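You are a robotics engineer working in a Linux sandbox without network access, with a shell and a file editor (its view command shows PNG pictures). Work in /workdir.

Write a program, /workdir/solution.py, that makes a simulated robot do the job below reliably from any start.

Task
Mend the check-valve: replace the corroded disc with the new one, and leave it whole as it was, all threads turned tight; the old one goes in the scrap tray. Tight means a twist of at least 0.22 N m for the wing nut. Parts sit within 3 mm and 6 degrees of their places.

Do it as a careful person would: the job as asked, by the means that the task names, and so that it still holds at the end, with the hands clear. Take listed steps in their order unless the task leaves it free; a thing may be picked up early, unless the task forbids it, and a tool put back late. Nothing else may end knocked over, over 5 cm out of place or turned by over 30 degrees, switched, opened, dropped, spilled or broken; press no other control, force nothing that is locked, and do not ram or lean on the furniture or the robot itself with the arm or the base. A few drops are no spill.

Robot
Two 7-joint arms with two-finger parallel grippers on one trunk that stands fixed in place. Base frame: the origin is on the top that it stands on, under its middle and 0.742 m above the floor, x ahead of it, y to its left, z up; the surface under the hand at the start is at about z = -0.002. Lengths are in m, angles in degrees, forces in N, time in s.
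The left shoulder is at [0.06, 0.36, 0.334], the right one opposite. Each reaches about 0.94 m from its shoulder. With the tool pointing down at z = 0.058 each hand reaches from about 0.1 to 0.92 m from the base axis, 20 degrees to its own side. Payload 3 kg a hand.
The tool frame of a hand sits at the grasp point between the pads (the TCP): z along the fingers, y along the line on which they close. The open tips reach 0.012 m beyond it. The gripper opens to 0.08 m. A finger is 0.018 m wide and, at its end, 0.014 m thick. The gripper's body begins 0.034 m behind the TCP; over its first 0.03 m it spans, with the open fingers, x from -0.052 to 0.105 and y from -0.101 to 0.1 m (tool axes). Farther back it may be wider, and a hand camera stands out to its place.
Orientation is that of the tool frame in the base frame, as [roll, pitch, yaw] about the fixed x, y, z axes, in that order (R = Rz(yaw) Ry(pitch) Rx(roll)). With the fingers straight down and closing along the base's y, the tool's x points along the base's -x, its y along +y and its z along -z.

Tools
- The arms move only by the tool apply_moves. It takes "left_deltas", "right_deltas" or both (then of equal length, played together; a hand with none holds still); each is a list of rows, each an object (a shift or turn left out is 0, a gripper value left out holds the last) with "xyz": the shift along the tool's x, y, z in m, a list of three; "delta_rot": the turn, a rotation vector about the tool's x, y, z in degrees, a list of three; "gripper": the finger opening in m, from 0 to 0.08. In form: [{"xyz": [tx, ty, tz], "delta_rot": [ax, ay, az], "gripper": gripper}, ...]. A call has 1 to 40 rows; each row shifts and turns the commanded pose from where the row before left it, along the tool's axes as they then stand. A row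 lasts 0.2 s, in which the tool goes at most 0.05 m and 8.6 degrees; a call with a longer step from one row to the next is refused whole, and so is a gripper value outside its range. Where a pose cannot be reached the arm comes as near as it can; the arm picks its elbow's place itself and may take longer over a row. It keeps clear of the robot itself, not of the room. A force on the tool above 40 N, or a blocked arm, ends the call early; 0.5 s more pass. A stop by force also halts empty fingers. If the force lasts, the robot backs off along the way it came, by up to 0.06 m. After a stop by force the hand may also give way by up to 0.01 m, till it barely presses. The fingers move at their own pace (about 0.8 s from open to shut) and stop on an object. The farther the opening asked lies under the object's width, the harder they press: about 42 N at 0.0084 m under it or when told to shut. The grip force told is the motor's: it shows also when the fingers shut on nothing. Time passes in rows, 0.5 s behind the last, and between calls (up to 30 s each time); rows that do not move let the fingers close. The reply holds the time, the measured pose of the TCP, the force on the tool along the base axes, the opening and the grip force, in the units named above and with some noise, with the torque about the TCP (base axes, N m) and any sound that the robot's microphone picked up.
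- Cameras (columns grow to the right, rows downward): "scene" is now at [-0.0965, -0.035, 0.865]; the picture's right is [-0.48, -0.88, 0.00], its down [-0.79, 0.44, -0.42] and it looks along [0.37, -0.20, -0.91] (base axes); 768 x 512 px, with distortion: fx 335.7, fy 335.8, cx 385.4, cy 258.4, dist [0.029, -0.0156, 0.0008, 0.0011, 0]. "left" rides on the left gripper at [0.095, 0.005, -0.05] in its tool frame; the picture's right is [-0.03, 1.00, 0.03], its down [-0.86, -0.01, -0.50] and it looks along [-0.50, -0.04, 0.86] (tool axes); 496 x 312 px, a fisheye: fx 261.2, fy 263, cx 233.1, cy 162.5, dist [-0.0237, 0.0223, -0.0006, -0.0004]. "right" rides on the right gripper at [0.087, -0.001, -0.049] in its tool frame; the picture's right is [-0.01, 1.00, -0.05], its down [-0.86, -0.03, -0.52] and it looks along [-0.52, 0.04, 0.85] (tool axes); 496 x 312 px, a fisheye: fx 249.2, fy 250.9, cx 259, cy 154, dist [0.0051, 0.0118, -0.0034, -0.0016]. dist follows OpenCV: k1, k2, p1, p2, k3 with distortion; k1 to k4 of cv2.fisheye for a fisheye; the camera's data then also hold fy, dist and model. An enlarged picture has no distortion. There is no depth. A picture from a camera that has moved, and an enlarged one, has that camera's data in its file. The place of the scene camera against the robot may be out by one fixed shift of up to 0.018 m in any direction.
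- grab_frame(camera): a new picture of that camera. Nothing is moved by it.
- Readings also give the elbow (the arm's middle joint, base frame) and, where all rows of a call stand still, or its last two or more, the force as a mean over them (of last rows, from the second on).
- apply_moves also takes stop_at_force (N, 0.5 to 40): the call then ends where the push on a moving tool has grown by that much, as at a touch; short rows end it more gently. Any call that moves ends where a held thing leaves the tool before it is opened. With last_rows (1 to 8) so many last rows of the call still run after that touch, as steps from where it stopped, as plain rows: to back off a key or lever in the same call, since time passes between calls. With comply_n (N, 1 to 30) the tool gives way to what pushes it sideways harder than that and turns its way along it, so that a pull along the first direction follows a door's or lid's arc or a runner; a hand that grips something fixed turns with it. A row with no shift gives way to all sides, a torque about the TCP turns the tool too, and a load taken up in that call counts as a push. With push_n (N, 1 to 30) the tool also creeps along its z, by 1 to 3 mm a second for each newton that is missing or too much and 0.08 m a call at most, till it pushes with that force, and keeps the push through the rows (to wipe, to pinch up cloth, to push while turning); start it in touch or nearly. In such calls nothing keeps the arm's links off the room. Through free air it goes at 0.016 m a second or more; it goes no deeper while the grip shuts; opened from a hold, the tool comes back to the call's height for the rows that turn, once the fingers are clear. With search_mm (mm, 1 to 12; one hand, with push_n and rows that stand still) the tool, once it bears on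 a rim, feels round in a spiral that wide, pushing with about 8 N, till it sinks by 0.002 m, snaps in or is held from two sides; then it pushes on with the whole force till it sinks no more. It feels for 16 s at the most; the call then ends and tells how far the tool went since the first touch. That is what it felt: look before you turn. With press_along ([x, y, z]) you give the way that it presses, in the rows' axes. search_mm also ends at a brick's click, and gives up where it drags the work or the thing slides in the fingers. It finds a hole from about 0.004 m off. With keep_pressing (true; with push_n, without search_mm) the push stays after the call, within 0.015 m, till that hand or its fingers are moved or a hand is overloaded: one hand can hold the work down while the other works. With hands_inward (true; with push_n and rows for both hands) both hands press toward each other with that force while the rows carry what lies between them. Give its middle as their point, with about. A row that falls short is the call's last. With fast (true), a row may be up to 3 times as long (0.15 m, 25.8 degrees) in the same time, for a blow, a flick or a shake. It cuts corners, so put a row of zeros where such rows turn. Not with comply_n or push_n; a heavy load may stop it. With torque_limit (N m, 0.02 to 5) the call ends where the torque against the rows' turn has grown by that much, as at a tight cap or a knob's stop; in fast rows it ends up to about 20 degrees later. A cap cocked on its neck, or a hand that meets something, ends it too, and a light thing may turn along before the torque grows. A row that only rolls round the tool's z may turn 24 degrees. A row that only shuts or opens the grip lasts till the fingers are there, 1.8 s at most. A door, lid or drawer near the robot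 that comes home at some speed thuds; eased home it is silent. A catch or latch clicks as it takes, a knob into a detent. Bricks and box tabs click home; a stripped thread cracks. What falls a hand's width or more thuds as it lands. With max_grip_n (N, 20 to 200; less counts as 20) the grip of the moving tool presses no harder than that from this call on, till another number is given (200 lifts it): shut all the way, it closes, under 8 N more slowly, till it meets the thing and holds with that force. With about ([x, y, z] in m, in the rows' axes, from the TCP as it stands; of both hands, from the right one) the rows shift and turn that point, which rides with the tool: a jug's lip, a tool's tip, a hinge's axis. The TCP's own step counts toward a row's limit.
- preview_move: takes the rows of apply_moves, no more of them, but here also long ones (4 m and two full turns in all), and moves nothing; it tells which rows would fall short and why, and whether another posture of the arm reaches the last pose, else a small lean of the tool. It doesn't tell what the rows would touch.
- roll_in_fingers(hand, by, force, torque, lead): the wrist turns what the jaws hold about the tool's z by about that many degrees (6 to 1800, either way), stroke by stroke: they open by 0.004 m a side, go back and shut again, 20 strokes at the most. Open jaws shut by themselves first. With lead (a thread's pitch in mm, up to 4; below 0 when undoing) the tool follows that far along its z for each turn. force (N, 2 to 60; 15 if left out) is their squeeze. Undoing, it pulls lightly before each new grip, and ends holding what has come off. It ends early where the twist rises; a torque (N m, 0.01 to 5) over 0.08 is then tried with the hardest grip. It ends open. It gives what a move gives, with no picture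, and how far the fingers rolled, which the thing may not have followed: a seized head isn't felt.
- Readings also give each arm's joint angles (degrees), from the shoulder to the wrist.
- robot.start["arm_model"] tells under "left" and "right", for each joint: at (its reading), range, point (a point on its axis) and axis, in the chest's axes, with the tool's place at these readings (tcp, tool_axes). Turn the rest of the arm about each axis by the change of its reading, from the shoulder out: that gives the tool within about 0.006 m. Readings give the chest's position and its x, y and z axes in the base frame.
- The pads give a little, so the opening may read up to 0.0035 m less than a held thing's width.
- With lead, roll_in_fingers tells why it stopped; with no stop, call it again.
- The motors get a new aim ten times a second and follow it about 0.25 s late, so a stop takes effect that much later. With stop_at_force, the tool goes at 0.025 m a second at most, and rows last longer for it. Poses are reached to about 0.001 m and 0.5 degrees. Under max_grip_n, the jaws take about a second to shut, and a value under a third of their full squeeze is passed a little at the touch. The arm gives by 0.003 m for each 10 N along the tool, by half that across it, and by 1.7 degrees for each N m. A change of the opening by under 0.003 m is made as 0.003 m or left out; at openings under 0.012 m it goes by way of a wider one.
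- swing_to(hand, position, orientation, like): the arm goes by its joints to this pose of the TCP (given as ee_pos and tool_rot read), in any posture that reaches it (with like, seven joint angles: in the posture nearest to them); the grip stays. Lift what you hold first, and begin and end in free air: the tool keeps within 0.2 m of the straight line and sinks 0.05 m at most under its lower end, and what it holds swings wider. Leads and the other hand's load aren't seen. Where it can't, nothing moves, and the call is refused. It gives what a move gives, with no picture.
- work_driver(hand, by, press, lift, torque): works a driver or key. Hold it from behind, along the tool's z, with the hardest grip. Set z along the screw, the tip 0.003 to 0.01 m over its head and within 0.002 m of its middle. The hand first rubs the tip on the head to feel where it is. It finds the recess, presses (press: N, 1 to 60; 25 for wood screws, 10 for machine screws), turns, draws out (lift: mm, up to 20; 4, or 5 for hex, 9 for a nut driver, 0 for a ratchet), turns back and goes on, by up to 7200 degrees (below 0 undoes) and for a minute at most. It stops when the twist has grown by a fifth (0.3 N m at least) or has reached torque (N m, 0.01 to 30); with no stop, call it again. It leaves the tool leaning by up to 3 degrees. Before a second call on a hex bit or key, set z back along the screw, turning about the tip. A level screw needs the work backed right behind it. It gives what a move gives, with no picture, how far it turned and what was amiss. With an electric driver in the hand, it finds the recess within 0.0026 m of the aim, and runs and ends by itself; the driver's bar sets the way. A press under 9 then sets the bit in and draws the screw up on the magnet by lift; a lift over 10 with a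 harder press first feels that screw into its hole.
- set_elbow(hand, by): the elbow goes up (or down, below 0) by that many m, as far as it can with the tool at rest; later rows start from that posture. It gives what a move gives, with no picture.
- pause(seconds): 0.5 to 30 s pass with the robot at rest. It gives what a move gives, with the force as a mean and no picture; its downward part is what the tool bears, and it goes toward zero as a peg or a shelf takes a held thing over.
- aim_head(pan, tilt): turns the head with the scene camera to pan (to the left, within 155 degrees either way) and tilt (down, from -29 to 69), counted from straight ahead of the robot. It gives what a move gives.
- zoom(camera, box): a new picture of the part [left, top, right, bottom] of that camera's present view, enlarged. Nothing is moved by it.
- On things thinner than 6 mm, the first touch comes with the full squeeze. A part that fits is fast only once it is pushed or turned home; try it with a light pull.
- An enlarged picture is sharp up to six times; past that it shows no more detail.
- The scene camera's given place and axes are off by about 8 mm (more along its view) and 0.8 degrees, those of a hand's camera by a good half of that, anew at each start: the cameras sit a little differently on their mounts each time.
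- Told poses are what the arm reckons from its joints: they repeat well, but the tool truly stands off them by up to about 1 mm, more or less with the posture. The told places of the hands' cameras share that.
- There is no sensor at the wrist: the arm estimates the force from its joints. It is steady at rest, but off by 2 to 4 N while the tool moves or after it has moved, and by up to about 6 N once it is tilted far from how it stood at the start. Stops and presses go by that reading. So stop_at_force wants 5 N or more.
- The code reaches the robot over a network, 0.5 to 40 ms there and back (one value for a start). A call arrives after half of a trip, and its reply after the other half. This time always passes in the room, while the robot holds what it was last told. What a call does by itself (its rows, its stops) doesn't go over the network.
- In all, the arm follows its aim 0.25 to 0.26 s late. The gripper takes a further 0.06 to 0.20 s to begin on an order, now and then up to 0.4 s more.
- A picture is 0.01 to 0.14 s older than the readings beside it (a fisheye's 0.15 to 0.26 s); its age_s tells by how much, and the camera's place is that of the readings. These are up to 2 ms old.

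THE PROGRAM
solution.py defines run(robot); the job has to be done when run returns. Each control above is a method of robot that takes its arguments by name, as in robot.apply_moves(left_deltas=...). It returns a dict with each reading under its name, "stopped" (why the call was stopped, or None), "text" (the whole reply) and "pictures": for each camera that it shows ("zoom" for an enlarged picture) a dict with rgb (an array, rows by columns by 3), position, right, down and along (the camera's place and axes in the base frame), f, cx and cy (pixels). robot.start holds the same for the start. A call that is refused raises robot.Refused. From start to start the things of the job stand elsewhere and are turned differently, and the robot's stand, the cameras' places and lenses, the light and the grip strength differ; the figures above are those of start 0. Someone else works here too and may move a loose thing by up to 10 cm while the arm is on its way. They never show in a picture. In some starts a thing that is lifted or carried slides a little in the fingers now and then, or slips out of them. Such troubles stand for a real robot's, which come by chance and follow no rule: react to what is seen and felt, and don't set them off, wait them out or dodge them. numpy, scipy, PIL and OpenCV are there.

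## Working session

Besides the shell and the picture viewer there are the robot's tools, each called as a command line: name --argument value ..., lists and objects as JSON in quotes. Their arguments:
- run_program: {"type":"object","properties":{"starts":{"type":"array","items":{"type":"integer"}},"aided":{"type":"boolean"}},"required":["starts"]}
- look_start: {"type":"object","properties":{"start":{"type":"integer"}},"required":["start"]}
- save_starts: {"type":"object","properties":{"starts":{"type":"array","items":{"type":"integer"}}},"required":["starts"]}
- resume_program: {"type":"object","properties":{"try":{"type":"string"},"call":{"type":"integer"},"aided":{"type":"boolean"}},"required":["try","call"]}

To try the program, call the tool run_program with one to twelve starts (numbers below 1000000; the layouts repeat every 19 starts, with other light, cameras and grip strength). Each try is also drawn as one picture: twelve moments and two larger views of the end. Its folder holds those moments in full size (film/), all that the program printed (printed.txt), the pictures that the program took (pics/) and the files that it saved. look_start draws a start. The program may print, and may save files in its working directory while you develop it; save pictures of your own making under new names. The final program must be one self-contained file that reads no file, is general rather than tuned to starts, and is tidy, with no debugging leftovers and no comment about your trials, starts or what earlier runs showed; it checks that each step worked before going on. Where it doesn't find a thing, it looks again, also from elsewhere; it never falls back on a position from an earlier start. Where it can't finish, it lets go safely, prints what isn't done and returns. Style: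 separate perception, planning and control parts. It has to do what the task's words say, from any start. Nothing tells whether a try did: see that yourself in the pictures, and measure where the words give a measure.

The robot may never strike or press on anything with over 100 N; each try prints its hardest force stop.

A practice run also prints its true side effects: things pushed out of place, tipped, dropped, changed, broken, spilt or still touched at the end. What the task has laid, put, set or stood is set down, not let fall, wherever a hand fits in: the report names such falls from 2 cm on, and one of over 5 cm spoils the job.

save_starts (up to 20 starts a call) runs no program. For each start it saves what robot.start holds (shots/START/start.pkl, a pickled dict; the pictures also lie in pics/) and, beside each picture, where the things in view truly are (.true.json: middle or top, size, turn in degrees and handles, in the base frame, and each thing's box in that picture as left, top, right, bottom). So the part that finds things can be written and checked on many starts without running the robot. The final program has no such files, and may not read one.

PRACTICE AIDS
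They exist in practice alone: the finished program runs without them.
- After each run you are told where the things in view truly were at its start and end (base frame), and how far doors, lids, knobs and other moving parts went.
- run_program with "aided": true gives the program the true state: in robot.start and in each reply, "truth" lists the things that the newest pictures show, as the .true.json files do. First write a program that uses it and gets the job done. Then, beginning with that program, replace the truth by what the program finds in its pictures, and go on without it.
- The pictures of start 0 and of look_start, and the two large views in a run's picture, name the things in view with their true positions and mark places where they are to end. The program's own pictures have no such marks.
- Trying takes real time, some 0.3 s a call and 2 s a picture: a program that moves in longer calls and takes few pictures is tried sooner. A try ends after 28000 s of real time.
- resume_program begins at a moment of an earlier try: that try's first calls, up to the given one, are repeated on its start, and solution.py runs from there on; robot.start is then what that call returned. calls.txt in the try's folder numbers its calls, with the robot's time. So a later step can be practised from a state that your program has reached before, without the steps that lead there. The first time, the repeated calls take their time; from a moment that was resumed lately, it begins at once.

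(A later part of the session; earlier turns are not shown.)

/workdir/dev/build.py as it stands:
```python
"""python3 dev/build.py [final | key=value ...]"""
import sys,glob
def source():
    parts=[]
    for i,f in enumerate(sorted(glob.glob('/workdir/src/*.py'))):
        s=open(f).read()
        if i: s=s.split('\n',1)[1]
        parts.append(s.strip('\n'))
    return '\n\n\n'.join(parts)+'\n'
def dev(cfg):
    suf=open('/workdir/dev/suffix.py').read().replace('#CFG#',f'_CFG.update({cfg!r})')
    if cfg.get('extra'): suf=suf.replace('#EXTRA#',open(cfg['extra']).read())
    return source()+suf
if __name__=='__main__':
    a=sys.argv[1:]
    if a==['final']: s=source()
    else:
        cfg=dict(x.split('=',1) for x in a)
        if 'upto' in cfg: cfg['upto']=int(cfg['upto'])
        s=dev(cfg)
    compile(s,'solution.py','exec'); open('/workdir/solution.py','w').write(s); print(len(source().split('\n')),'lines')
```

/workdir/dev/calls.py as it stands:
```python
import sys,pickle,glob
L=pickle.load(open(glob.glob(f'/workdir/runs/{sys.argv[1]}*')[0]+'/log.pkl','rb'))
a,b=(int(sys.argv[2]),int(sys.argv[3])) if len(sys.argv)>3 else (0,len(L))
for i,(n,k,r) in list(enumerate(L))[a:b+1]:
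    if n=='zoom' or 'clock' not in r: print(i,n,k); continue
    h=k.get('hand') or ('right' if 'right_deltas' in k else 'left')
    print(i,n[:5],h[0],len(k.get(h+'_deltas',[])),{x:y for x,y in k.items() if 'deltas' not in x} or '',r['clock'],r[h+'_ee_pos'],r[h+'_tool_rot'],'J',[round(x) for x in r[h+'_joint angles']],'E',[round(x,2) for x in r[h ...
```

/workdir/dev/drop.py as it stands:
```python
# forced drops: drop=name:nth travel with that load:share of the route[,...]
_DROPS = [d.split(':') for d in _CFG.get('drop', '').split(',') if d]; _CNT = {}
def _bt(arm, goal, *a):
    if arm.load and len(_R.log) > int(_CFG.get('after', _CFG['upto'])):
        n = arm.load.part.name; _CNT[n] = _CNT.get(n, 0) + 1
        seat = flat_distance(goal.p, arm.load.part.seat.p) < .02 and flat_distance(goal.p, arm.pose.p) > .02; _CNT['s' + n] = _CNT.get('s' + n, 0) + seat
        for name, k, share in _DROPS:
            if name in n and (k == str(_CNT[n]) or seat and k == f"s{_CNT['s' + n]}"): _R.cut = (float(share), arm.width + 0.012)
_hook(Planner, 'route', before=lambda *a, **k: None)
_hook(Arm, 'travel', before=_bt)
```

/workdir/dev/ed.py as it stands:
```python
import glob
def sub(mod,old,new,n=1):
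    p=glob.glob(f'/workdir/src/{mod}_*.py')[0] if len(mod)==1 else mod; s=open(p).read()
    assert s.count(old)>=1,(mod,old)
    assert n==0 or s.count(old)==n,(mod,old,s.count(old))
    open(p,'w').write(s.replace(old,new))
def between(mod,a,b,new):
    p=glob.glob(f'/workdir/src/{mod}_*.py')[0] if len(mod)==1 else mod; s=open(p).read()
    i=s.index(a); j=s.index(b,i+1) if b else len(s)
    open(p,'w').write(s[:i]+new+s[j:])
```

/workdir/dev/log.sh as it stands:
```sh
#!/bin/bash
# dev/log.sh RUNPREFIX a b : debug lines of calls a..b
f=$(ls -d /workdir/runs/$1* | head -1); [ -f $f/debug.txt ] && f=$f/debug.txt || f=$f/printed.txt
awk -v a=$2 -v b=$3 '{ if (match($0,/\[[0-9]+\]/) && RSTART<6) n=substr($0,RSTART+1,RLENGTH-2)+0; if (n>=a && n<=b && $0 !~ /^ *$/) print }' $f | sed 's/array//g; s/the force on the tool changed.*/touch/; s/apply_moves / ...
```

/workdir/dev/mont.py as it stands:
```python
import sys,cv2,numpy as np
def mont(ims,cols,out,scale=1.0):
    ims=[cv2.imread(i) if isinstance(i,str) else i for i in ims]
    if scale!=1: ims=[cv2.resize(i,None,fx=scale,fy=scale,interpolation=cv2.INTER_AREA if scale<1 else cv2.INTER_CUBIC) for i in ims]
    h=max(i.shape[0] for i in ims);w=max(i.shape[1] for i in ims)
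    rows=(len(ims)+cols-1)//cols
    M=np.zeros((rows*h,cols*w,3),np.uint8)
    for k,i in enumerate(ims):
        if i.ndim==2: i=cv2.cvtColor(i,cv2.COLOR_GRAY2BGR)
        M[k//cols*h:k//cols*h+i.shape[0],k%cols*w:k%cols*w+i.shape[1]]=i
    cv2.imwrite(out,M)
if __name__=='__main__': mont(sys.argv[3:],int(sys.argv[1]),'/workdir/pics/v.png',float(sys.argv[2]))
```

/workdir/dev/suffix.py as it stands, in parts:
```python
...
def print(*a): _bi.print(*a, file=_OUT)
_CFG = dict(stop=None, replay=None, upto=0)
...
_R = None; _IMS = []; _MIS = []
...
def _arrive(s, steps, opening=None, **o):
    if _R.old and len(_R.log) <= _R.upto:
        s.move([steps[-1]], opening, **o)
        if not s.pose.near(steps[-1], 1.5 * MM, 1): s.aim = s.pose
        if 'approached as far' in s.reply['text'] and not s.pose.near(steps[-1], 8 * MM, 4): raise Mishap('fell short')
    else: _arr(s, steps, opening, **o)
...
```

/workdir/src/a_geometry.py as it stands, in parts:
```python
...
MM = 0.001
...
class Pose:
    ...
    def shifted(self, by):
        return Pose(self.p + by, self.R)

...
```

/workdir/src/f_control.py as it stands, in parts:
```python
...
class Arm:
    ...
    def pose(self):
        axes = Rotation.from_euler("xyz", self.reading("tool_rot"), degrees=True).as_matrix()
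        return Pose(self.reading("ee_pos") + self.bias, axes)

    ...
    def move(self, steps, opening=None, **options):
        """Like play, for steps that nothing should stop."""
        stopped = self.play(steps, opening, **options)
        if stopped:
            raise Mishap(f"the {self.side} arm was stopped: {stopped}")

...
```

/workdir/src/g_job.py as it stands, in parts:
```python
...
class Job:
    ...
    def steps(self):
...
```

```bash
cd /workdir; cat >> dev/drop.py <<'E'
if _CFG.get('compat'):
    _tug = Arm.tug
    def _oldtug(a):
        if len(_R.log) > _R.upto: return _tug(a)
        a.aim = a.aim.shifted(3.5 * MM * Z); return a.pose.p[2] - a.aim.p[2] > -2.2 * MM
    Arm.tug = _oldtug
E
python3 dev/build.py extra=dev/drop.py compat=1 replay=/workdir/runs/034_start41/log.pkl upto=200
```

```text
1751 lines
```

resume_program --try "runs/034_start41" --call 200 --aided true

```text
start 41: the program ran to its end; ended at 478 s after 0 calls; force stops 0; side effects: nv nut is still touched; picture: runs/035_start41/film.png
truly, at the start (base frame, m): new disc middle [0.387, -0.114, 0.026], turned -1.0 degrees; valve bonnet middle [0.319, -0.259, 0.08], turned -88.0 degrees; wing nut middle [0.318, -0.204, 0.082], turned 104.0 degrees; wing nut middle [0.321, -0.313, 0.08], turned -88.0 degrees; scrap tray top [0.274, -0.417, -0.005], turned -96.0 degrees; valve leaflet middle [0.542, -0.25, 0.116], turned -89.0 degrees; scrap tray middle [0.274, -0.417, 0.006], turned -96.0 degrees
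truly, at the end (base frame, m): new disc middle [0.319, -0.259, 0.053], turned -1.0 degrees; valve bonnet middle [0.319, -0.259, 0.079], turned -88.0 degrees; wing nut middle [0.257, -0.069, 0.027], turned 157.0 degrees; wing nut middle [0.257, 0.03, 0.002], turned -18.0 degrees; corroded disc middle [0.275, -0.417, 0.03], turned 120.0 degrees; scrap tray top [0.274, -0.417, -0.005], turned -96.0 degrees; copper ring middle [0.214, 0.181, 0.01], turned -41.0 degrees; ring peg middle [0.214, 0.181, 0.002], turned -41.0 degrees; valve leaflet middle [0.542, -0.25, 0.116], turned -89.0 degrees; cap nut middle [0.276, 0.28, 0.019], turned -84.0 degrees; scrap tray middle [0.274, -0.417, 0.006], turned -96.0 degrees; nozzle middle [0.343, 0.323, 0.022], turned -89.0 degrees; stop disc middle [0.208, 0.347, -0.003], turned -23.0 degrees
stop: replay diverged at 22: zoom vs apply_moves
calls 22 clock 44 real 2 cpu 2
```

```bash
cd /workdir; dev/log.sh 035 200 400 200 | grep -v "twist 1 90\|twist 1 9\|twist 1 89" | cut -c1-200 | head -50
```

```text
(no output)
```

```bash
cd /workdir/dev; python3 - <<'E'
from ed import *
sub('/workdir/dev/suffix.py',"""        s.move([steps[-1]], opening, **o)
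""","""        s.move([steps[-1]], opening, **o)
        while len(_R.old[len(_R.log) - 1][1].get(s.side + '_deltas', [])) == 40 and np.any([r['xyz'] + r['delta_rot'] for r in _R.old[len(_R.log) - 1][1][s.side + '_deltas'][-2:]]): s.move([steps[-1]])
""")
E
cd ..; python3 dev/build.py extra=dev/drop.py compat=1 replay=/workdir/runs/034_start41/log.pkl upto=200
```

```text
1751 lines
```

resume_program --try "runs/034_start41" --call 200 --aided true

```text
start 41: the program ran to its end; ended at 854 s after 112 calls; force stops 0; side effects: none; picture: runs/036_start41/film.png
truly, at the start (base frame, m): new disc middle [0.387, -0.114, 0.026], turned -1.0 degrees; valve bonnet middle [0.319, -0.259, 0.08], turned -88.0 degrees; wing nut middle [0.318, -0.204, 0.082], turned 104.0 degrees; wing nut middle [0.321, -0.313, 0.08], turned -88.0 degrees; scrap tray top [0.274, -0.417, -0.005], turned -96.0 degrees; valve leaflet middle [0.542, -0.25, 0.116], turned -89.0 degrees; scrap tray middle [0.274, -0.417, 0.006], turned -96.0 degrees
truly, at the end (base frame, m): valve bonnet middle [0.319, -0.259, 0.079], turned -89.0 degrees; wing nut middle [0.318, -0.204, 0.08], turned 10.0 degrees; wing nut middle [0.321, -0.313, 0.08], turned 50.0 degrees; corroded disc middle [0.275, -0.417, 0.03], turned 120.0 degrees; scrap tray top [0.274, -0.417, -0.005], turned -96.0 degrees; injector leaflet middle [0.491, 0.472, 0.116], turned -88.0 degrees; nozzle middle [0.343, 0.323, 0.022], turned -89.0 degrees; cap nut middle [0.276, 0.28, 0.019], turned -84.0 degrees
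The valve has its new disc and is closed tight; the corroded disc is in the scrap tray.
calls 313 clock 854 real 390 cpu 33
```

```bash
cd /workdir; dev/log.sh 036 200 400 200 | grep -v "twist 1 90\|twist 1 9\|twist 1 89" | cut -c1-200 | head -50
```

```text
[200] 478s held wing nut shift [-2.3 -0.2 1.8] turn [-0. 0.3 0. ] sup 0.78 err [ 1.1 -1. -1.3] yaw 0.1 tilt 0.3/0 #55
[202] 507s held wing nut shift [0.1 0.4 0.2] turn [ 0. -0.3 -0. ] sup 0.82 err [ 0.5 0.8 -1. ] yaw -0.4 tilt 0.3/1 #56
 [203] stopped in row 13 (left hand): touch
 [204] stopped in row 5 (left hand): touch
[204] 512s lowered, left 1.0 F [0.7 0.1 1. ]
 [205] the left tool went since the first touch: [0.0, 0.0009, -0.0033] stopped in row 2 (left hand): it sank and bears again, or is held from two sides; is now the measured one
[205] 518s felt [0.6 2.3 6. ] F [1.7 0.4 1.1] err [-0. 0.8 -1.2] yaw -0.0 tilt 0.5/0
[207] 525s tug False dz -4.0 F [-0.4 -5.2 -7.7] err [-1.1 0. -1.2] yaw -0.2 tilt 0.5/0
[211] 535s stud h 6.13 (was 5.04) yaw 72 dyaw 4 sup 0.56 err [-0.4 -0.7 -0.1] yaw 3.4 tilt 0.0/0 #57
[232] 610s stud h 1.28 (was 0.49) yaw 62 dyaw -6 sup 0.83 err [-0.4 -0.7 0.1] yaw 0.3 tilt 0.0/0 #58
[232] 610s == screw_on wing nut left
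[235] 619s match wing nut [255.8 30.9 -8. ] yaw -18.1 sup 0.79 err [-1.2 0.9 0.9] yaw -0.1 tilt 0.0/0 #59
[239] 624s held wing nut shift [-2.6 0.2 2.3] turn [-0. -0.2 -0.1] sup 0.77 err [ 1. -0.4 -1.2] yaw -0.0 tilt 0.2/0 #60
[241] 628s held wing nut shift [0.3 0.1 0.2] turn [-0. 0.2 -0. ] sup 0.81 err [ 0.3 0.2 -1.1] yaw -0.1 tilt 0.2/0 #61
 [242] stopped in row 14 (left hand): touch
[242] 632s lowered, left 1.4 F [0.8 0.8 0.8]
 [243] the left tool went since the first touch: [0.0003, 0.0012, -0.0037] stopped in row 2 (left hand): it sank and bears again, or is held from two sides; is now the measured one
[243] 636s felt [1. 1.1 6. ] F [ 0.7 -0.6 2. ] err [ 0. 0.1 -1.2] yaw -0.1 tilt 0.2/0
[245] 644s tug False dz -4.0 F [ 0.8 -6.4 -7.7] err [-1.5 -0.3 -1. ] yaw -0.8 tilt 0.1/0
[249] 653s stud h 6.36 (was 5.21) yaw 65 dyaw 0 sup 0.82 err [-0.6 -0.3 0.2] yaw -0.5 tilt 0.0/0 #62
[270] 721s stud h 0.80 (was 0.73) yaw 64 dyaw -2 sup 0.84 err [-0.9 -0.8 -0.4] yaw 0.2 tilt 0.0/0 #63
[270] 721s == tighten wing nut left
[273] 729s stud h 1.22 (was 0.80) yaw 64 dyaw -0 sup 0.82 err [-0.6 -0.3 0. ] yaw 0.0 tilt 0.0/0 #64
 [281] stopped in row 21 (left hand): the torque grew by the amount asked; is now the measured one
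[281] 770s twist 1 43 dz 0.0 h 0.0 w 14.6 F [ 2. -0.7 0.8] T 0.22 err [-0.9 -1. 0.8] yaw -27.4 tilt 0.0/0
[284] 773s stud h -1.00 (was 0.00) yaw -42 dyaw 27 sup 0.79 err [-0.9 -1. -0.2] yaw -0.2 tilt 0.0/0 #65
[284] 773s == tighten wing nut left
[286] 779s stud h 0.44 (was 1.28) yaw 61 dyaw -0 sup 0.82 err [-0.2 -0.6 -0.8] yaw -0.1 tilt 0.0/0 #66
 [292] stopped in row 27 (left hand): the torque grew by the amount asked; is now the measured one
[292] 815s twist 1 77 dz 0.0 h 0.0 w 14.3 F [1.2 0. 1.6] T 0.16 err [-0.6 -1.4 0.8] yaw -26.0 tilt 0.0/0
[295] 818s stud h -0.37 (was 0.00) yaw -74 dyaw 25 sup 0.82 err [-0.5 -0.5 0.4] yaw -0.6 tilt 0.0/0 #67
[295] 818s == tighten wing nut left
[297] 822s stud h -1.21 (was -1.00) yaw -41 dyaw 0 sup 0.81 err [-0.8 -1.1 -0.4] yaw -0.0 tilt 0.0/0 #68
 [299] stopped in row 8 (left hand): the torque grew by the amount asked; is now the measured one
[299] 827s twist 1 49 dz 0.0 h 0.0 w 15.4 F [0.8 0.3 0.7] T 1.03 err [-0.9 -1. 0.8] yaw -32.8 tilt 0.0/0
[302] 830s stud h -1.09 (was 0.00) yaw -42 dyaw 33 sup 0.82 err [-0.9 -0.9 -0.3] yaw -0.2 tilt 0.0/0 #69
[302] 830s == tighten wing nut left
[304] 837s stud h -0.41 (was -0.37) yaw -74 dyaw 0 sup 0.81 err [-0.9 -0.4 0.4] yaw -0.4 tilt 0.0/0 #70
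 [306] stopped in row 8 (left hand): the torque grew by the amount asked; is now the measured one
[306] 842s twist 1 -94 dz 0.0 h 0.0 w 14.3 F [1.8 0.1 0.5] T 0.37 err [-0.6 -1.4 0.8] yaw -27.0 tilt 0.0/0
[309] 846s stud h -0.93 (was 0.00) yaw -81 dyaw 28 sup 0.77 err [-0.4 -0.4 -0.1] yaw 0.6 tilt 0.0/0 #71
The valve has its new disc and is closed tight; the corroded disc is in the scrap tray.
[309] 846s == free_hand left
```

```bash
cd /workdir; python3 dev/build.py
```

```text
1751 lines
```

run_program --starts '[52,53,54,55,56,42]' --aided true

```text
start 52: the program ran to its end; ended at 984 s after 418 calls; force stops 1, the hardest at 40 N; side effects: none; picture: runs/037_start52/film.png
truly, at the start (base frame, m): new disc middle [0.454, -0.182, 0.03], turned -79.0 degrees; valve bonnet middle [0.367, -0.239, 0.083], turned -89.0 degrees; wing nut middle [0.366, -0.185, 0.085], turned -165.0 degrees; wing nut middle [0.368, -0.293, 0.085], turned -32.0 degrees; scrap tray top [0.314, -0.415, 0.0], turned -109.0 degrees; valve leaflet middle [0.588, -0.147, 0.121], turned -85.0 degrees; clamping nut middle [0.364, -0.637, 0.004], turned -99.0 degrees; clamping nut middle [0.297, -0.652, 0.004], turned -111.0 degrees; scrap tray middle [0.314, -0.415, 0.01], turned -109.0 degrees; channel plate middle [0.363, -0.768, 0.012], turned -88.0 degrees; plate rest middle [0.35, -0.807, 0.003], turned -60.0 degrees; channel plate middle [0.461, -0.803, 0.012], turned -92.0 degrees; channel plate middle [0.263, -0.798, 0.012], turned -89.0 degrees; cap nut middle [0.364, 0.247, 0.027], turned -53.0 degrees; channel plate middle [0.18, -0.8, 0.009], turned -89.0 degrees
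truly, at the end (base frame, m): new disc middle [0.367, -0.24, 0.056], turned -77.0 degrees; valve bonnet middle [0.367, -0.239, 0.083], turned -89.0 degrees; wing nut middle [0.366, -0.185, 0.085], turned -170.0 degrees; wing nut middle [0.368, -0.293, 0.084], turned -110.0 degrees; corroded disc middle [0.315, -0.406, 0.034], turned -89.0 degrees; scrap tray top [0.314, -0.415, 0.0], turned -109.0 degrees; injector leaflet middle [0.557, 0.541, 0.121], turned -77.0 degrees; nozzle middle [0.413, 0.357, 0.025], turned -82.0 degrees; cap nut middle [0.364, 0.247, 0.027], turned -53.0 degrees
[181] the bonnet left the fingers
[203] the bonnet left the fingers
[326] the left arm was stopped: stopped in row 16 (left hand): the force on the tool passed its limit at 40 N 
[335] neither hand has room or reach for the wing nut
[343] neither hand has room or reach for the wing nut
[351] neither hand has room or reach for the wing nut
[359] neither hand has room or reach for the wing nut
[367] neither hand has room or reach for the wing nut
[375] neither hand has room or reach for the wing nut
[383] neither hand has room or reach for the wing nut
Stopped because neither hand has room or reach for the wing nut. Not done: tighten both nuts in turn.
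calls 419 clock 984 real 898 cpu 64

start 53: the program ran to its end; ended at 509 s after 238 calls; force stops 1, the hardest at 95 N; side effects: nv bonnet is still touched; picture: runs/037_start53/film.png
truly, at the start (base frame, m): new disc middle [0.166, -0.073, 0.028], turned 167.0 degrees; valve bonnet middle [0.363, -0.201, 0.083], turned -84.0 degrees; wing nut middle [0.357, -0.145, 0.085], turned -25.0 degrees; wing nut middle [0.369, -0.256, 0.086], turned -73.0 degrees; scrap tray top [0.383, -0.441, -0.003], turned -105.0 degrees; clamping nut middle [0.401, -0.604, 0.001], turned -59.0 degrees; scrap tray middle [0.383, -0.441, 0.008], turned -105.0 degrees; clamping nut middle [0.311, -0.608, 0.001], turned -56.0 degrees; valve leaflet middle [0.585, -0.306, 0.124], turned -88.0 degrees; channel plate middle [0.392, -0.758, 0.009], turned -84.0 degrees; plate rest middle [0.373, -0.763, 0.0], turned -108.0 degrees; channel plate middle [0.487, -0.78, 0.009], turned -102.0 degrees; channel plate middle [0.321, -0.788, 0.009], turned -87.0 degrees; channel plate middle [0.253, -0.758, 0.009], turned -88.0 degrees
truly, at the end (base frame, m): new disc middle [0.166, -0.073, 0.028], turned 167.0 degrees; valve bonnet middle [0.5, 0.03, 0.206], turned -84.0 degrees; wing nut middle [0.294, -0.021, 0.004], turned 172.0 degrees; wing nut middle [0.364, 0.078, 0.004], turned 157.0 degrees; corroded disc middle [0.363, -0.201, 0.055], turned -84.0 degrees; scrap tray top [0.383, -0.441, -0.003], turned -105.0 degrees; cap nut middle [0.358, 0.262, 0.021], turned -27.0 degrees; valve leaflet middle [0.585, -0.306, 0.124], turned -88.0 degrees
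[192] the right arm fell short of its goal
[194] the right arm fell short of its goal
[196] the right arm fell short of its goal
[198] the right arm fell short of its goal
[200] the right arm fell short of its goal
[202] the right arm fell short of its goal
[204] the right arm fell short of its goal
[206] the right arm fell short of its goal
[208] the right arm fell short of its goal
[210] the right arm fell short of its goal
Stopped because the right arm fell short of its goal. Not done: lift the bonnet off; put the corroded disc in the scrap tray; put the new disc in; put
Not done: moving the hand clear.
calls 239 clock 509 real 461 cpu 51

start 54: the program ran to its end; ended at 860 s after 357 calls; force stops 0; side effects: none; picture: runs/037_start54/film.png
truly, at the start (base frame, m): new disc middle [0.39, -0.115, 0.034], turned -131.0 degrees; valve bonnet middle [0.374, -0.329, 0.091], turned -86.0 degrees; wing nut middle [0.37, -0.271, 0.093], turned 60.0 degrees; wing nut middle [0.378, -0.386, 0.091], turned -86.0 degrees; scrap tray top [0.345, -0.519, 0.001], turned -112.0 degrees; valve leaflet middle [0.594, -0.436, 0.125], turned -81.0 degrees; scrap tray middle [0.345, -0.519, 0.011], turned -112.0 degrees; clamping nut middle [0.293, -0.736, 0.006], turned -101.0 degrees
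truly, at the end (base frame, m): new disc middle [0.374, -0.328, 0.062], turned -129.0 degrees; valve bonnet middle [0.374, -0.329, 0.09], turned -87.0 degrees; wing nut middle [0.37, -0.271, 0.092], turned 36.0 degrees; wing nut middle [0.378, -0.386, 0.091], turned 79.0 degrees; corroded disc middle [0.345, -0.516, 0.038], turned -86.0 degrees; scrap tray top [0.345, -0.519, 0.001], turned -112.0 degrees; injector leaflet middle [0.565, 0.386, 0.125], turned -90.0 degrees; nozzle middle [0.38, 0.256, 0.029], turned -127.0 degrees; cap nut middle [0.302, 0.219, 0.029], turned -110.0 degrees
[174] the new disc left the fingers
[190] neither hand has room or reach for the new disc
[226] the bonnet left the fingers
The valve has its new disc and is closed tight; the corroded disc is in the scrap tray.
calls 358 clock 860 real 796 cpu 52

start 55: the program ran to its end; ended at 480 s after 200 calls; force stops 0; side effects: nv nut is still touched; picture: runs/037_start55/film.png
truly, at the start (base frame, m): new disc middle [0.425, -0.285, 0.025], turned 59.0 degrees; valve bonnet middle [0.357, -0.264, 0.078], turned -95.0 degrees; wing nut middle [0.362, -0.211, 0.079], turned -95.0 degrees; wing nut middle [0.353, -0.318, 0.079], turned -95.0 degrees; scrap tray top [0.29, -0.428, -0.005], turned -106.0 degrees; valve leaflet middle [0.605, -0.301, 0.131], turned -96.0 degrees; scrap tray middle [0.29, -0.428, 0.005], turned -106.0 degrees; clamping nut middle [0.287, -0.664, -0.001], turned -82.0 degrees; clamping nut middle [0.229, -0.655, -0.001], turned -99.0 degrees
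truly, at the end (base frame, m): new disc middle [0.425, -0.285, 0.025], turned 59.0 degrees; valve bonnet middle [0.357, -0.264, 0.078], turned -95.0 degrees; wing nut middle [0.338, -0.084, 0.002], turned 139.0 degrees; wing nut middle [0.312, 0.219, 0.131], turned 59.0 degrees; scrap tray top [0.29, -0.428, -0.005], turned -106.0 degrees; copper ring middle [0.303, 0.219, 0.01], turned -133.0 degrees; ring peg middle [0.303, 0.219, 0.002], turned -133.0 degrees; cap nut middle [0.449, 0.241, 0.023], turned -99.0 degrees; stop disc middle [0.3, 0.375, -0.003], turned -62.0 degrees; nozzle middle [0.439, 0.375, 0.02], turned -90.0 degrees; injector leaflet middle [0.612, 0.433, 0.131], turned -89.0 degrees; parts holder middle [0.393, 0.631, 0.005], turned -95.0 degrees
[132] the wing nut left the fingers
[147] neither hand has room or reach for the wing nut
[147] neither hand has room or reach for the wing nut
[162] the wing nut is not where it was
[175] neither hand has room or reach for the wing nut
[176] the left arm fell short of its goal
[176] neither hand has room or reach for the wing nut
[177] the left arm fell short of its goal
[177] neither hand has room or reach for the wing nut
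[179] the wing nut is not where it was
Stopped because the left arm fell short of its goal. Not done: take the second nut off; lift the bonnet off; put the corroded disc in the scrap tray; 
Not done: moving the hand clear.
calls 201 clock 480 real 476 cpu 61

start 56: the program ran to its end; ended at 659 s after 273 calls; force stops 0; side effects: none; picture: runs/037_start56/film.png
truly, at the start (base frame, m): new disc middle [0.221, -0.051, 0.036], turned 150.0 degrees; valve bonnet middle [0.382, -0.186, 0.093], turned -85.0 degrees; wing nut middle [0.377, -0.128, 0.096], turned 109.0 degrees; wing nut middle [0.387, -0.244, 0.095], turned 155.0 degrees; scrap tray top [0.438, -0.349, 0.004], turned -59.0 degrees; valve leaflet middle [0.628, -0.163, 0.123], turned -86.0 degrees; clamping nut middle [0.409, -0.599, 0.008], turned -121.0 degrees; clamping nut middle [0.284, -0.595, 0.008], turned -38.0 degrees; scrap tray middle [0.438, -0.349, 0.015], turned -59.0 degrees; channel plate middle [0.326, -0.728, 0.015], turned -81.0 degrees; channel plate middle [0.397, -0.744, 0.015], turned -85.0 degrees
truly, at the end (base frame, m): new disc middle [0.381, -0.186, 0.064], turned 148.0 degrees; valve bonnet middle [0.382, -0.187, 0.093], turned -85.0 degrees; wing nut middle [0.377, -0.128, 0.094], turned 5.0 degrees; wing nut middle [0.387, -0.244, 0.094], turned -39.0 degrees; corroded disc middle [0.44, -0.35, 0.041], turned -100.0 degrees; scrap tray top [0.438, -0.349, 0.004], turned -59.0 degrees; injector leaflet middle [0.524, 0.525, 0.123], turned -78.0 degrees; cap nut middle [0.391, 0.312, 0.03], turned -34.0 degrees; nozzle middle [0.313, 0.451, 0.03], turned -152.0 degrees
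The valve has its new disc and is closed tight; the corroded disc is in the scrap tray.
calls 274 clock 659 real 600 cpu 30

start 42: the program ran to its end; ended at 889 s after 387 calls; force stops 0; side effects: none; picture: runs/037_start42/film.png
truly, at the start (base frame, m): new disc middle [0.351, -0.175, 0.027], turned 66.0 degrees; valve bonnet middle [0.361, -0.35, 0.081], turned -95.0 degrees; wing nut middle [0.365, -0.295, 0.082], turned 137.0 degrees; wing nut middle [0.356, -0.405, 0.081], turned -95.0 degrees; scrap tray top [0.384, -0.57, -0.004], turned -97.0 degrees; scrap tray middle [0.384, -0.57, 0.008], turned -97.0 degrees; valve leaflet middle [0.613, -0.326, 0.129], turned -95.0 degrees; clamping nut middle [0.274, -0.753, 0.0], turned -122.0 degrees; clamping nut middle [0.183, -0.741, 0.0], turned -81.0 degrees; cap nut middle [0.404, 0.203, 0.021], turned -109.0 degrees
truly, at the end (base frame, m): new disc middle [0.36, -0.35, 0.053], turned 65.0 degrees; valve bonnet middle [0.36, -0.35, 0.08], turned -95.0 degrees; wing nut middle [0.365, -0.295, 0.081], turned 60.0 degrees; wing nut middle [0.356, -0.405, 0.081], turned -61.0 degrees; corroded disc middle [0.382, -0.571, 0.031], turned -95.0 degrees; scrap tray top [0.384, -0.57, -0.004], turned -97.0 degrees; injector leaflet middle [0.627, 0.368, 0.129], turned -90.0 degrees; nozzle middle [0.452, 0.276, 0.021], turned -157.0 degrees; cap nut middle [0.404, 0.203, 0.021], turned -109.0 degrees; stop disc middle [0.348, 0.282, -0.002], turned -87.0 degrees
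[296] neither hand has room or reach for the wing nut
[304] neither hand has room or reach for the wing nut
[312] neither hand has room or reach for the wing nut
[320] neither hand has room or reach for the wing nut
[328] neither hand has room or reach for the wing nut
[336] neither hand has room or reach for the wing nut
[344] neither hand has room or reach for the wing nut
[352] neither hand has room or reach for the wing nut
[360] neither hand has room or reach for the wing nut
[368] neither hand has room or reach for the wing nut
Stopped because neither hand has room or reach for the wing nut. Not done: tighten both nuts in turn.
calls 388 clock 889 real 819 cpu 43
```

```bash
cd /workdir; dev/log.sh 037_start53 0 196 190 | grep -v "twist\|stopped in\|held\|tug" | cut -c1-190 | tail -32; python3 dev/calls.py 037_start53 186 196 | grep -v zoom | cut -c1-240; grep -n "95 N" runs/037_start53/debug.txt | head -2 | cut -c1-260
```

```text
[35] 73s sightings new disc [([ 353.7, -444.3, 88.7]), ([ 425. , -451.9, 68.2]), ([ 490.2, -482.2, 106. ]), ([ 413.5, -503.9, 61.5])] ['#14', '#15', '#16']
[42] 90s anyhow new disc [ 381.1 -421.8 95.7] yaw -109.8 sup 0.18 err [ 207.1 -377.4 87.6] yaw 83.2 tilt 56.2/0 ['#17', '#18', '#19']
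[49] 112s anyhow new disc [ 399. -422.5 67.9] yaw -106.0 sup 0.19 err [ 229.4 -376.3 63.1] yaw 87.0 tilt 49.4/0 ['#20', '#21', '#22']
 [51] swing_to stops so far: 1, the hardest at 95 N stopped (left hand): the force on the tool passed its limit at 95 N (the readings are from after the stop); is now the measured one
[64] 154s calib [ 363. -200.8 -7.3] yaw -83.9 size 0.9947 cam [-0.4 -1.6 11.8] [-0.1 -0.6 0.1] ['0.61#23', '0.63#24', '0.71#25', '0.73#26', '0.58#27']
[71] 174s sightings new disc [([168.5, -71.6, 20.2]), ([ 439.5, -465.4, 66.4]), ([ 360.8, -466.7, 70.1]), ([ 413.1, -546.3, 49.3])] ['#28', '#29', '#30']
[79] 194s anyhow new disc [166. -72.9 -7.7] yaw 99.6 sup 0.86 err [ 0.1 0.2 -0. ] yaw -67.4 tilt 0.1/0 ['#31', '#32', '#33']
[79] 194s == take_off wing nut right
[81] 202s stud h 1.00 (was 0.00) yaw 59 dyaw 59 sup 0.85 err [ 0.4 0.1 -0.2] yaw -0.2 tilt 0.0/0 #35
[88] 221s stud h 1.51 (was 1.68) yaw 75 dyaw 1 sup 0.88 err [ 0.5 0.2 -0.6] yaw 0.5 tilt 0.0/0 #36
[128] 323s bare True [293.3 -20.6 -7.7] #38
[131] 329s lowered, left 0.1 F [-0.5 -0.1 0.5]
[134] 331s match wing nut [295.1 -20.6 -7.7] yaw -7.8 sup 0.86 err [ 1.1 0.4 -0.4] yaw 0.2 tilt 0.0/0 #40
[134] 331s == put_aside wing nut right
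[134] 331s == take_off wing nut right
[136] 340s stud h 2.16 (was 0.00) yaw 11 dyaw 11 sup 0.81 err [ 0.1 -0.3 0. ] yaw 0.2 tilt 0.0/0 #41
[144] 360s stud h 2.89 (was 2.95) yaw 57 dyaw 0 sup 0.84 err [ 0.2 -0.2 -0.3] yaw 0.5 tilt 0.0/0 #42
[179] 448s bare True [363.3 79.4 -7.7] #44
[182] 454s lowered, left -0.7 F [-0.1 2.5 1.6]
[185] 456s match wing nut [364.7 78.5 -7.7] yaw -22.9 sup 0.81 err [ 0.7 0.5 -0.4] yaw 0.1 tilt 0.0/0 #46
[185] 456s == put_aside wing nut right
[185] 456s == put_aside bonnet right
[187] 461s match bonnet [ 363.2 -200.9 60.4] yaw -83.9 sup 0.67 err [ 0.2 0.1 -0.8] yaw 0.1 tilt 0.0/0 #47
 [192] right hand out of reach, approached as far as the arm can: row 11 (row 11: the arm would meet the other arm; short by 0.014 m and 0.0 degrees) stops so far: 1, the hardest at 95 N
[192] 471s MISHAP the right arm fell short of its goal
[192] 471s == free_hand right
 [194] right hand out of reach, approached as far as the arm can: row 3 (row 3: the arm would meet the other arm; short by 0.025 m and 0.0 degrees) stops so far: 1, the hardest at 95 N
[194] 472s MISHAP the right arm fell short of its goal
[194] 472s == free_hand right
 [196] right hand out of reach, approached as far as the arm can: row 3 (row 3: the arm would meet the other arm; short by 0.025 m and 0.0 degrees) stops so far: 1, the hardest at 95 N
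[196] 474s MISHAP the right arm fell short of its goal
[196] 474s == free_hand right
186 apply r 19  461.1 [0.3633, -0.2, 0.1281] [179.8, -0.1, -114.1] J [-12, -12, 45, 166, 21, 24, -52] E [0.07, -0.3, 0.65] F [0.4, 2.0, 0.0] T -0.05 w 0.0445 
188 apply r 10 {'stop_at_force': 10} 463.8 [0.3628, -0.2002, 0.0933] [179.8, -0.1, -114.1] J [-19, -1, 48, 166, 4, 15, -41] E [0.13, -0.32, 0.65] F [0.0, 1.1, 0.4] T 0.09 w 0.0445 
189 apply r 2  464.9 [0.3627, -0.2002, 0.0933] [179.9, 0.0, -114.1] J [-19, -1, 48, 166, 4, 15, -41] E [0.13, -0.32, 0.65] F [-0.2, 1.2, 1.2] T 0.14 w 0.0291 
190 apply r 7  466.8 [0.3631, -0.2006, 0.1378] [179.8, -0.1, -114.1] J [-13, -15, 47, 166, 25, 27, -55] E [0.05, -0.3, 0.65] F [-1.3, 0.2, -4.2] T -0.17 w 0.0291 
192 apply r 18  470.6 [0.4993, 0.0305, 0.2163] [179.8, -0.4, -114.2] J [-6, 23, 51, 116, -22, 52, -9] E [0.24, -0.32, 0.61] F [0.0, 0.8, -4.5] T -0.08 w 0.0291 
194 apply r 10  472.2 [0.4996, 0.0303, 0.2167] [179.8, -0.4, -114.2] J [-6, 23, 51, 116, -22, 52, -9] E [0.24, -0.32, 0.61] F [0.4, 0.7, -4.5] T -0.06 w 0.0291 
196 apply r 10  473.9 [0.4996, 0.0303, 0.2167] [179.8, -0.4, -114.2] J [-6, 23, 51, 116, -22, 52, -9] E [0.24, -0.32, 0.61] F [0.5, 0.6, -4.5] T -0.06 w 0.0291 
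11:   [51] swing_to stops so far: 1, the hardest at 95 N stopped (left hand): the force on the tool passed its limit at 95 N (the readings are from after the stop); is now the measured one
35:   [131] apply_moves stops so far: 1, the hardest at 95 N stopped in row 14 (right hand): the force on the tool changed by as much as was asked; now lies on the row's line, as far along as the tool got
```

View /workdir/runs/037_start53/film.png

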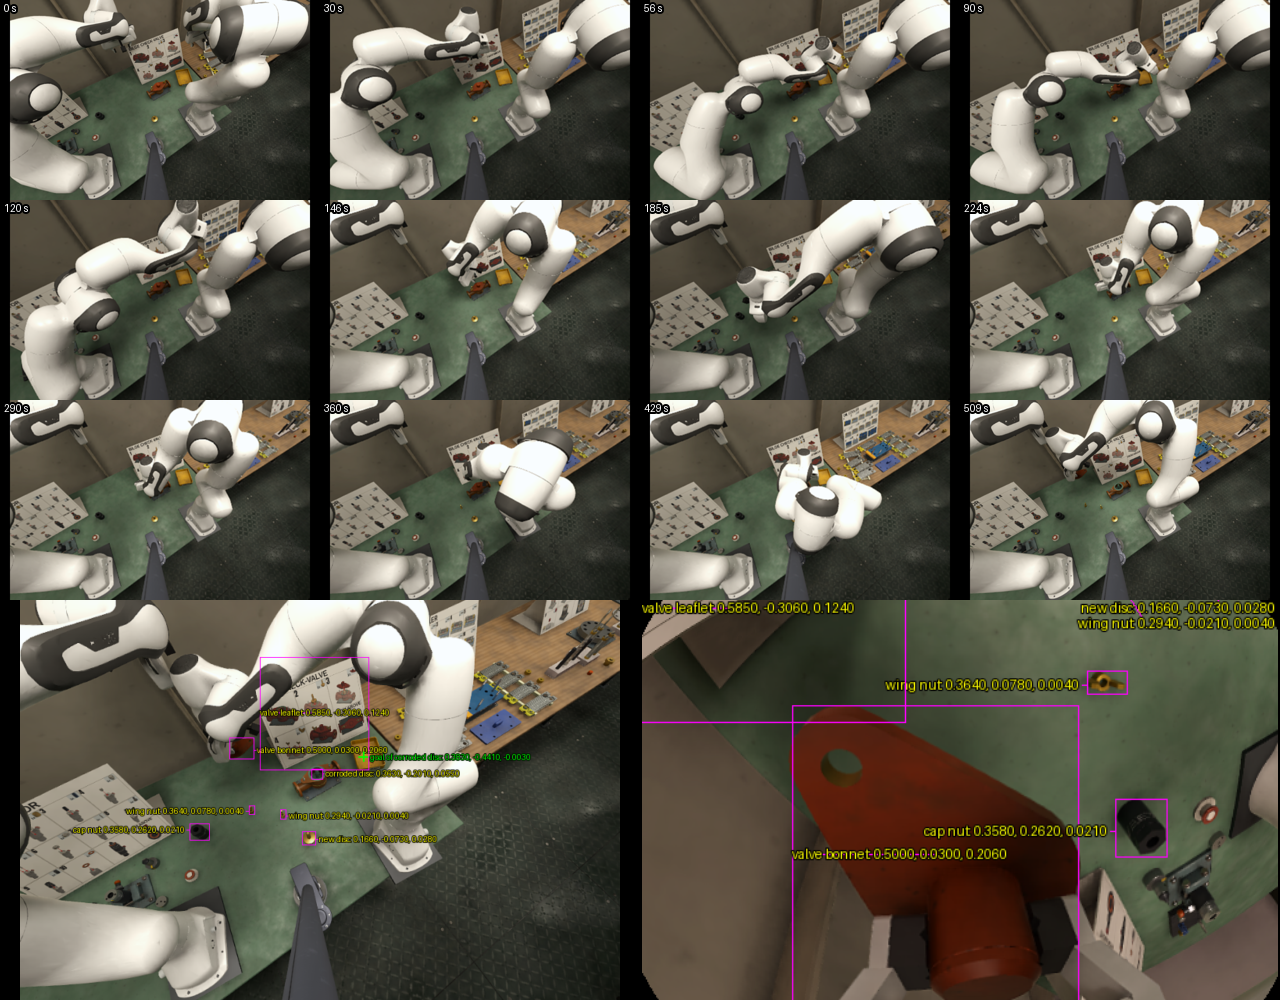

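```bash
cd /workdir; python3 dev/calls.py 037_start53 46 53 | grep -v zoom | cut -c1-260; dev/log.sh 037_start53 0 35 190 | cut -c1-190; python3 - <<'E'
import pickle,glob,numpy as np
L=pickle.load(open('/workdir/runs/037_start53/log.pkl','rb'))
print(L[51][1]); print(L[51][2]['text'][:700])
for d in sorted(glob.glob('/workdir/runs/03[4-7]*')+glob.glob('/workdir/runs/023*')):
    try: L=pickle.load(open(d+'/log.pkl','rb'))
    except Exception: continue
    last=L[0][2]
    for i,(n,k,r) in enumerate(L):
        if n=='swing_to' and k['hand']=='left': print(d[-7:],i,np.round(last['left_ee_pos'],2),np.round(last['left_joint angles']),'->',np.round(r.get('left_ee_pos',0),2),np.round(r['left_joint angles']))
        if 'left_ee_pos' in r: last=r
E
python3 dev/mont.py 2 0.8 runs/037_start53/film/0[45]*.png
```

```text
46 apply l 8  105.8 [0.4089, -0.3844, 0.1788] [-180.0, 15.2, 104.8] J [74, 55, -16, 62, 20, 50, -20] E [0.16, 0.07, 0.45] F [-1.4, -0.3, 0.2] T -0.11 w 0.0298 
48 apply l 26  111.6 [0.4012, -0.4316, 0.175] [179.7, -30.0, -44.9] J [69, 58, -2, 60, -17, 34, -145] E [0.17, 0.07, 0.43] F [0.5, 1.2, -2.5] T -0.07 w 0.0298 
50 apply l 11  119.8 [0.3904, -0.4084, 0.38] [179.6, -30.2, -45.0] J [69, 41, 0, 61, -14, 51, -150] E [0.16, 0.11, 0.52] F [-0.9, 0.3, -1.5] T 0.06 w 0.0298 
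51 swing l 0 {'hand': 'left', 'position': [0.51, 0.3601, 0.39999999999999997], 'orientation': [180, 0, -180.0], 'like': [-0.0, -20, 0, 130, 0, 70, 0]} 122.7 [0.6208, 0.0971, 0.4247] [168.6, 1.3, 93.4] J [27, 4, -1, 103, -5, 63, -58] E [0.15, 0.31, 0.64] F [-1.
52 swing r 0 {'hand': 'right', 'position': [0.45840668318964833, -0.1506821355863148, 0.39999999999999997], 'orientation': [180, 0, -152.2943995410593], 'like': [27.70560045894069, -20, 0, 130, 0, 70, 0]} 127.2 [0.4589, -0.1502, 0.3996] [179.9, -0.2, -152.2] J
53 apply r 36  136.3 [0.4145, -0.143, 0.1505] [179.9, 14.9, 44.9] J [51, 3, -19, 143, -3, 48, -190] E [0.14, -0.3, 0.65] F [-0.9, 0.8, -0.7] T 0.03 w 0.0304 
[0] 0s == survey left
[5] 10s leaflet [ 489. -283.6 -11.2] yaw 0.0 0.59 err [ 4. 22.4 4.8] yaw 88.0 tilt 0.0/0 #0
[19] 34s calib [ 363.3 -200.6 -7.7] yaw -84.0 size 0.9947 cam [ 1.8 -0.1 -0.1] [-0.4 -0.4 -0.2] ['0.74#1', '0.60#2', '0.71#3', '0.57#4', '0.65#5', '0.71#6']
[19] 34s leaflet [ 489.7 -338.4 -7.7] yaw 1.0 0.48 err [ 4.7 -30.7 8.3] yaw 89.0 tilt 0.0/0 #7
[25] 49s tray [ 381.5 -442.2 -7.7] yaw 163.8 [141. 112. 60.] err [-1.5 -1.2 -0.7] yaw 88.8 tilt 0.0/0 #8
[25] 49s sightings new disc [([ 397.6, -471.7, 95.7]), ([ 383.9, -529.8, 82.2]), ([ 250.9, -545.5, 55.3])] ['#9', '#10', '#11']
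[29] 59s anyhow new disc [ 415.8 -442.1 113.6] yaw -87.3 sup 0.22 err [ 248.9 -399.5 104.5] yaw -74.3 tilt 58.1/0 ['#12', '#13']
[35] 73s sightings new disc [([ 353.7, -444.3, 88.7]), ([ 425. , -451.9, 68.2]), ([ 490.2, -482.2, 106. ]), ([ 413.5, -503.9, 61.5])] ['#14', '#15', '#16']
{'hand': 'left', 'position': [0.51, 0.3601, 0.39999999999999997], 'orientation': [180, 0, -180.0], 'like': [-0.0, -20, 0, 130, 0, 70, 0]}
clock: 122.7
left_ee_pos: [0.6208, 0.0971, 0.4247]
left_tool_rot: [168.6, 1.3, 93.4]
left_ft_force: [-1.0, -0.9, -2.1]
left_torque: [0.12, -0.2, -0.06]
left_gripper_width: 0.0298
left_grip_force: 0.0
left_joint angles: [27.4, 3.9, -1.1, 102.9, -5.0, 62.8, -58.3]
left_elbow: [0.153, 0.3141, 0.6441]
right_ee_pos: [-0.1675, -0.8496, 0.3994]
right_tool_rot: [179.9, 0.0, 64.9]
right_ft_force: [-1.4, 1.3, 0.3]
right_torque: [-0.19, -0.04, -0.03]
right_gripper_width: 0.08
right_grip_force: 0.2
right_joint angles: [-108.7, -3.7, -6.1, 112.9, -0.3, 70.8, 0.5]
right_elbow: [0.0319, -0.4149, 0.655]
chest position: [0.0, 0.0002, 0.3341]
chest axes: [[1.0, 0.0002, 0.0], [-0.0002, 1.0, 0.0], [0.0, 0.0, 1.
_start0 143 [0.51 0.02 0.38] [ 72.   1. -35. 110.   0.  69. -85.] -> [0.51 0.36 0.4 ] [  0. -19.  -0. 129.   0.  70.  -0.]
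_start0 204 [0.51 0.36 0.4 ] [  0. -19.  -0. 129.   0.  70.  -0.] -> [ 0.2  -0.07  0.4 ] [ 69. -19.   2. 129.   1.  70.  -0.]
_start0 338 [ 0.26 -0.18  0.38] [ 43.   3.  27. 108.  -1.  68.  28.] -> [0.51 0.36 0.4 ] [  0. -19.  -0. 129.  -0.  70.   0.]
_start4 69 [ 0.29 -0.08  0.38] [ 73. -11. -10. 124.  -3.  66.  45.] -> [0.51 0.36 0.4 ] [  0. -19.  -0. 129.   0.  70.  -0.]
_start4 173 [0.51 0.36 0.4 ] [  0. -19.  -0. 129.   0.  70.   0.] -> [ 0.24 -0.05  0.4 ] [ 65. -20.   2. 129.   1.  70.  -0.]
_start4 207 [ 0.36 -0.3   0.38] [  53.   36.   20.   62.  -11.   84. -130.] -> [0.51 0.36 0.4 ] [  2. -20.  -1. 129.  -1.  70.   0.]
_start4 253 [0.51 0.36 0.4 ] [  2. -20.  -1. 129.  -1.  70.   0.] -> [ 0.24 -0.05  0.4 ] [ 65. -19.   2. 129.   1.  70.  -0.]
_start4 264 [ 0.37 -0.3   0.38] [ 50.  36.  24.  63. -14.  84. -43.] -> [0.51 0.36 0.4 ] [  0. -20.   0. 129.   0.  70.  -0.]
_start4 275 [0.51 0.36 0.4 ] [  0. -20.   0. 129.   0.  70.  -0.] -> [ 0.23 -0.06  0.4 ] [ 65. -19.   2. 129.   0.  70.  -0.]
_start4 285 [ 0.36 -0.3   0.38] [ 57.  34.  12.  63.  -7.  83. -59.] -> [0.51 0.36 0.4 ] [  1. -19.  -1. 129.   0.  70.   0.]
_start7 282 [ 0.37 -0.14  0.38] [ 14.   8.  47. 104.  -7.  70. -77.] -> [0.51 0.36 0.4 ] [ -1. -19.   1. 129.  -0.  70.   0.]
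_start9 266 [ 0.4  -0.17  0.38] [ 29.  14.  32.  96.  -7.  72. -37.] -> [0.51 0.36 0.4 ] [ -2. -19.   2. 129.   1.  70.  -1.]
start39 173 [ 0.43 -0.4   0.38] [  53.   42.   18.   62.  -18.   49. -168.] -> [0.51 0.36 0.4 ] [  1. -19.  -1. 129.  -0.  70.   0.]
start39 305 [0.51 0.36 0.4 ] [  1. -19.  -1. 129.  -1.  70.   0.] -> [ 0.25 -0.05  0.4 ] [ 63. -20.   2. 129.   1.  70.  -1.]
start39 407 [ 0.36 -0.22  0.38] [49. 17. 16. 90. -4. 74. 14.] -> [0.51 0.36 0.4 ] [  0. -20.  -0. 129.  -0.  70.   0.]
start40 117 [ 0.51 -0.03  0.38] [  -6.   11.   51.  102.  -10.   71. -115.] -> [0.51 0.36 0.4 ] [  0. -19.  -0. 129.   0.  70.  -0.]
start40 160 [0.51 0.36 0.4 ] [  0. -19.  -0. 129.  -0.  70.  -0.] -> [ 0.22 -0.06  0.4 ] [ 67. -20.   2. 129.   1.  70.  -1.]
start40 283 [ 0.31 -0.25  0.38] [57. 19. 12. 87. -4. 75. 37.] -> [0.51 0.36 0.4 ] [ -0. -19.   0. 129.   0.  70.  -0.]
start41 235 [ 0.4  -0.2   0.38] [ 48.  20.  22.  88. -37.  81. -72.] -> [0.51 0.36 0.4 ] [  0. -20.   0. 129.   0.  70.   0.]
start43 121 [0.49 0.08 0.38] [ 73. -10. -37. 120.  -7.  68. -78.] -> [0.51 0.36 0.4 ] [  0. -19.   0. 129.  -0.  70.   0.]
start43 214 [0.51 0.36 0.4 ] [  0. -19.  -0. 129.  -0.  70.   0.] -> [ 0.26 -0.05  0.4 ] [ 62. -19.   2. 129.   0.  70.  -0.]
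start43 288 [ 0.36 -0.21  0.38] [48. 16. 17. 92. -4. 73. 38.] -> [0.51 0.36 0.4 ] [  0. -20.  -0. 129.   0.  70.   0.]
start44 125 [0.37 0.14 0.38] [ 70. -37. -28. 142. -17.  72. -61.] -> [0.51 0.36 0.4 ] [  0. -19.  -0. 129.  -0.  70.  -0.]
start44 220 [0.51 0.36 0.4 ] [  0. -19.  -0. 129.  -0.  70.  -0.] -> [ 0.25 -0.05  0.4 ] [ 62. -20.   2. 129.   1.  70.  -0.]
start44 297 [ 0.34 -0.19  0.38] [ 16.  15.  52.  98. -12.  73. -91.] -> [0.51 0.36 0.4 ] [ -0. -20.   0. 129.   0.  70.   0.]
start51 273 [ 0.38 -0.2   0.38] [ 29.  18.  36.  91. -11.  74. -29.] -> [0.51 0.36 0.4 ] [ -0. -19.   0. 129.   0.  70.  -0.]
start41 312 [ 0.32 -0.2   0.38] [61. 11.  4. 97. -1. 72. 49.] -> [0.51 0.36 0.4 ] [  0. -19.  -0. 129.   0.  70.  -0.]
start42 78 [ 0.29 -0.08  0.38] [ 55. -11.   7. 124.   2.  67.  40.] -> [0.51 0.36 0.4 ] [  0. -20.  -0. 130.  -0.  70.   0.]
start42 193 [0.51 0.36 0.4 ] [  0. -20.  -0. 130.  -0.  70.   0.] -> [ 0.23 -0.05  0.4 ] [ 65. -19.   2. 129.   1.  70.  -1.]
start42 229 [ 0.36 -0.29  0.38] [  51.   34.   21.   64.  -12.   83. -129.] -> [0.51 0.36 0.4 ] [  1. -20.  -1. 129.  -0.  70.   0.]
start42 277 [0.51 0.36 0.4 ] [  1. -19.  -1. 129.  -0.  70.   0.] -> [ 0.23 -0.05  0.4 ] [ 65. -19.   2. 129.   0.  70.  -0.]
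start42 288 [ 0.37 -0.3   0.38] [ 44.  37.  33.  63. -19.  85. -76.] -> [0.51 0.36 0.4 ] [  1. -19.  -1. 129.  -0.  70.   0.]
start52 418 [ 0.37 -0.29  0.38] [ 45.  37.  32.  62. -19.  85. -65.] -> [0.51 0.36 0.4 ] [  1. -20.  -1. 129.  -0.  70.   0.]
start53 51 [ 0.39 -0.41  0.38] [  69.   41.    0.   61.  -14.   51. -150.] -> [0.62 0.1  0.42] [ 27.   4.  -1. 103.  -5.  63. -58.]
start54 75 [ 0.48 -0.05  0.38] [ 29.   5.  16. 105.  -2.  70.  26.] -> [0.51 0.36 0.4 ] [  0. -19.  -0. 129.   0.  70.  -0.]
start56 273 [ 0.38 -0.13  0.38] [ 39.   4.  19. 106.  -2.  69.  33.] -> [0.51 0.36 0.4 ] [  0. -20.  -0. 129.   0.  70.  -0.]
```

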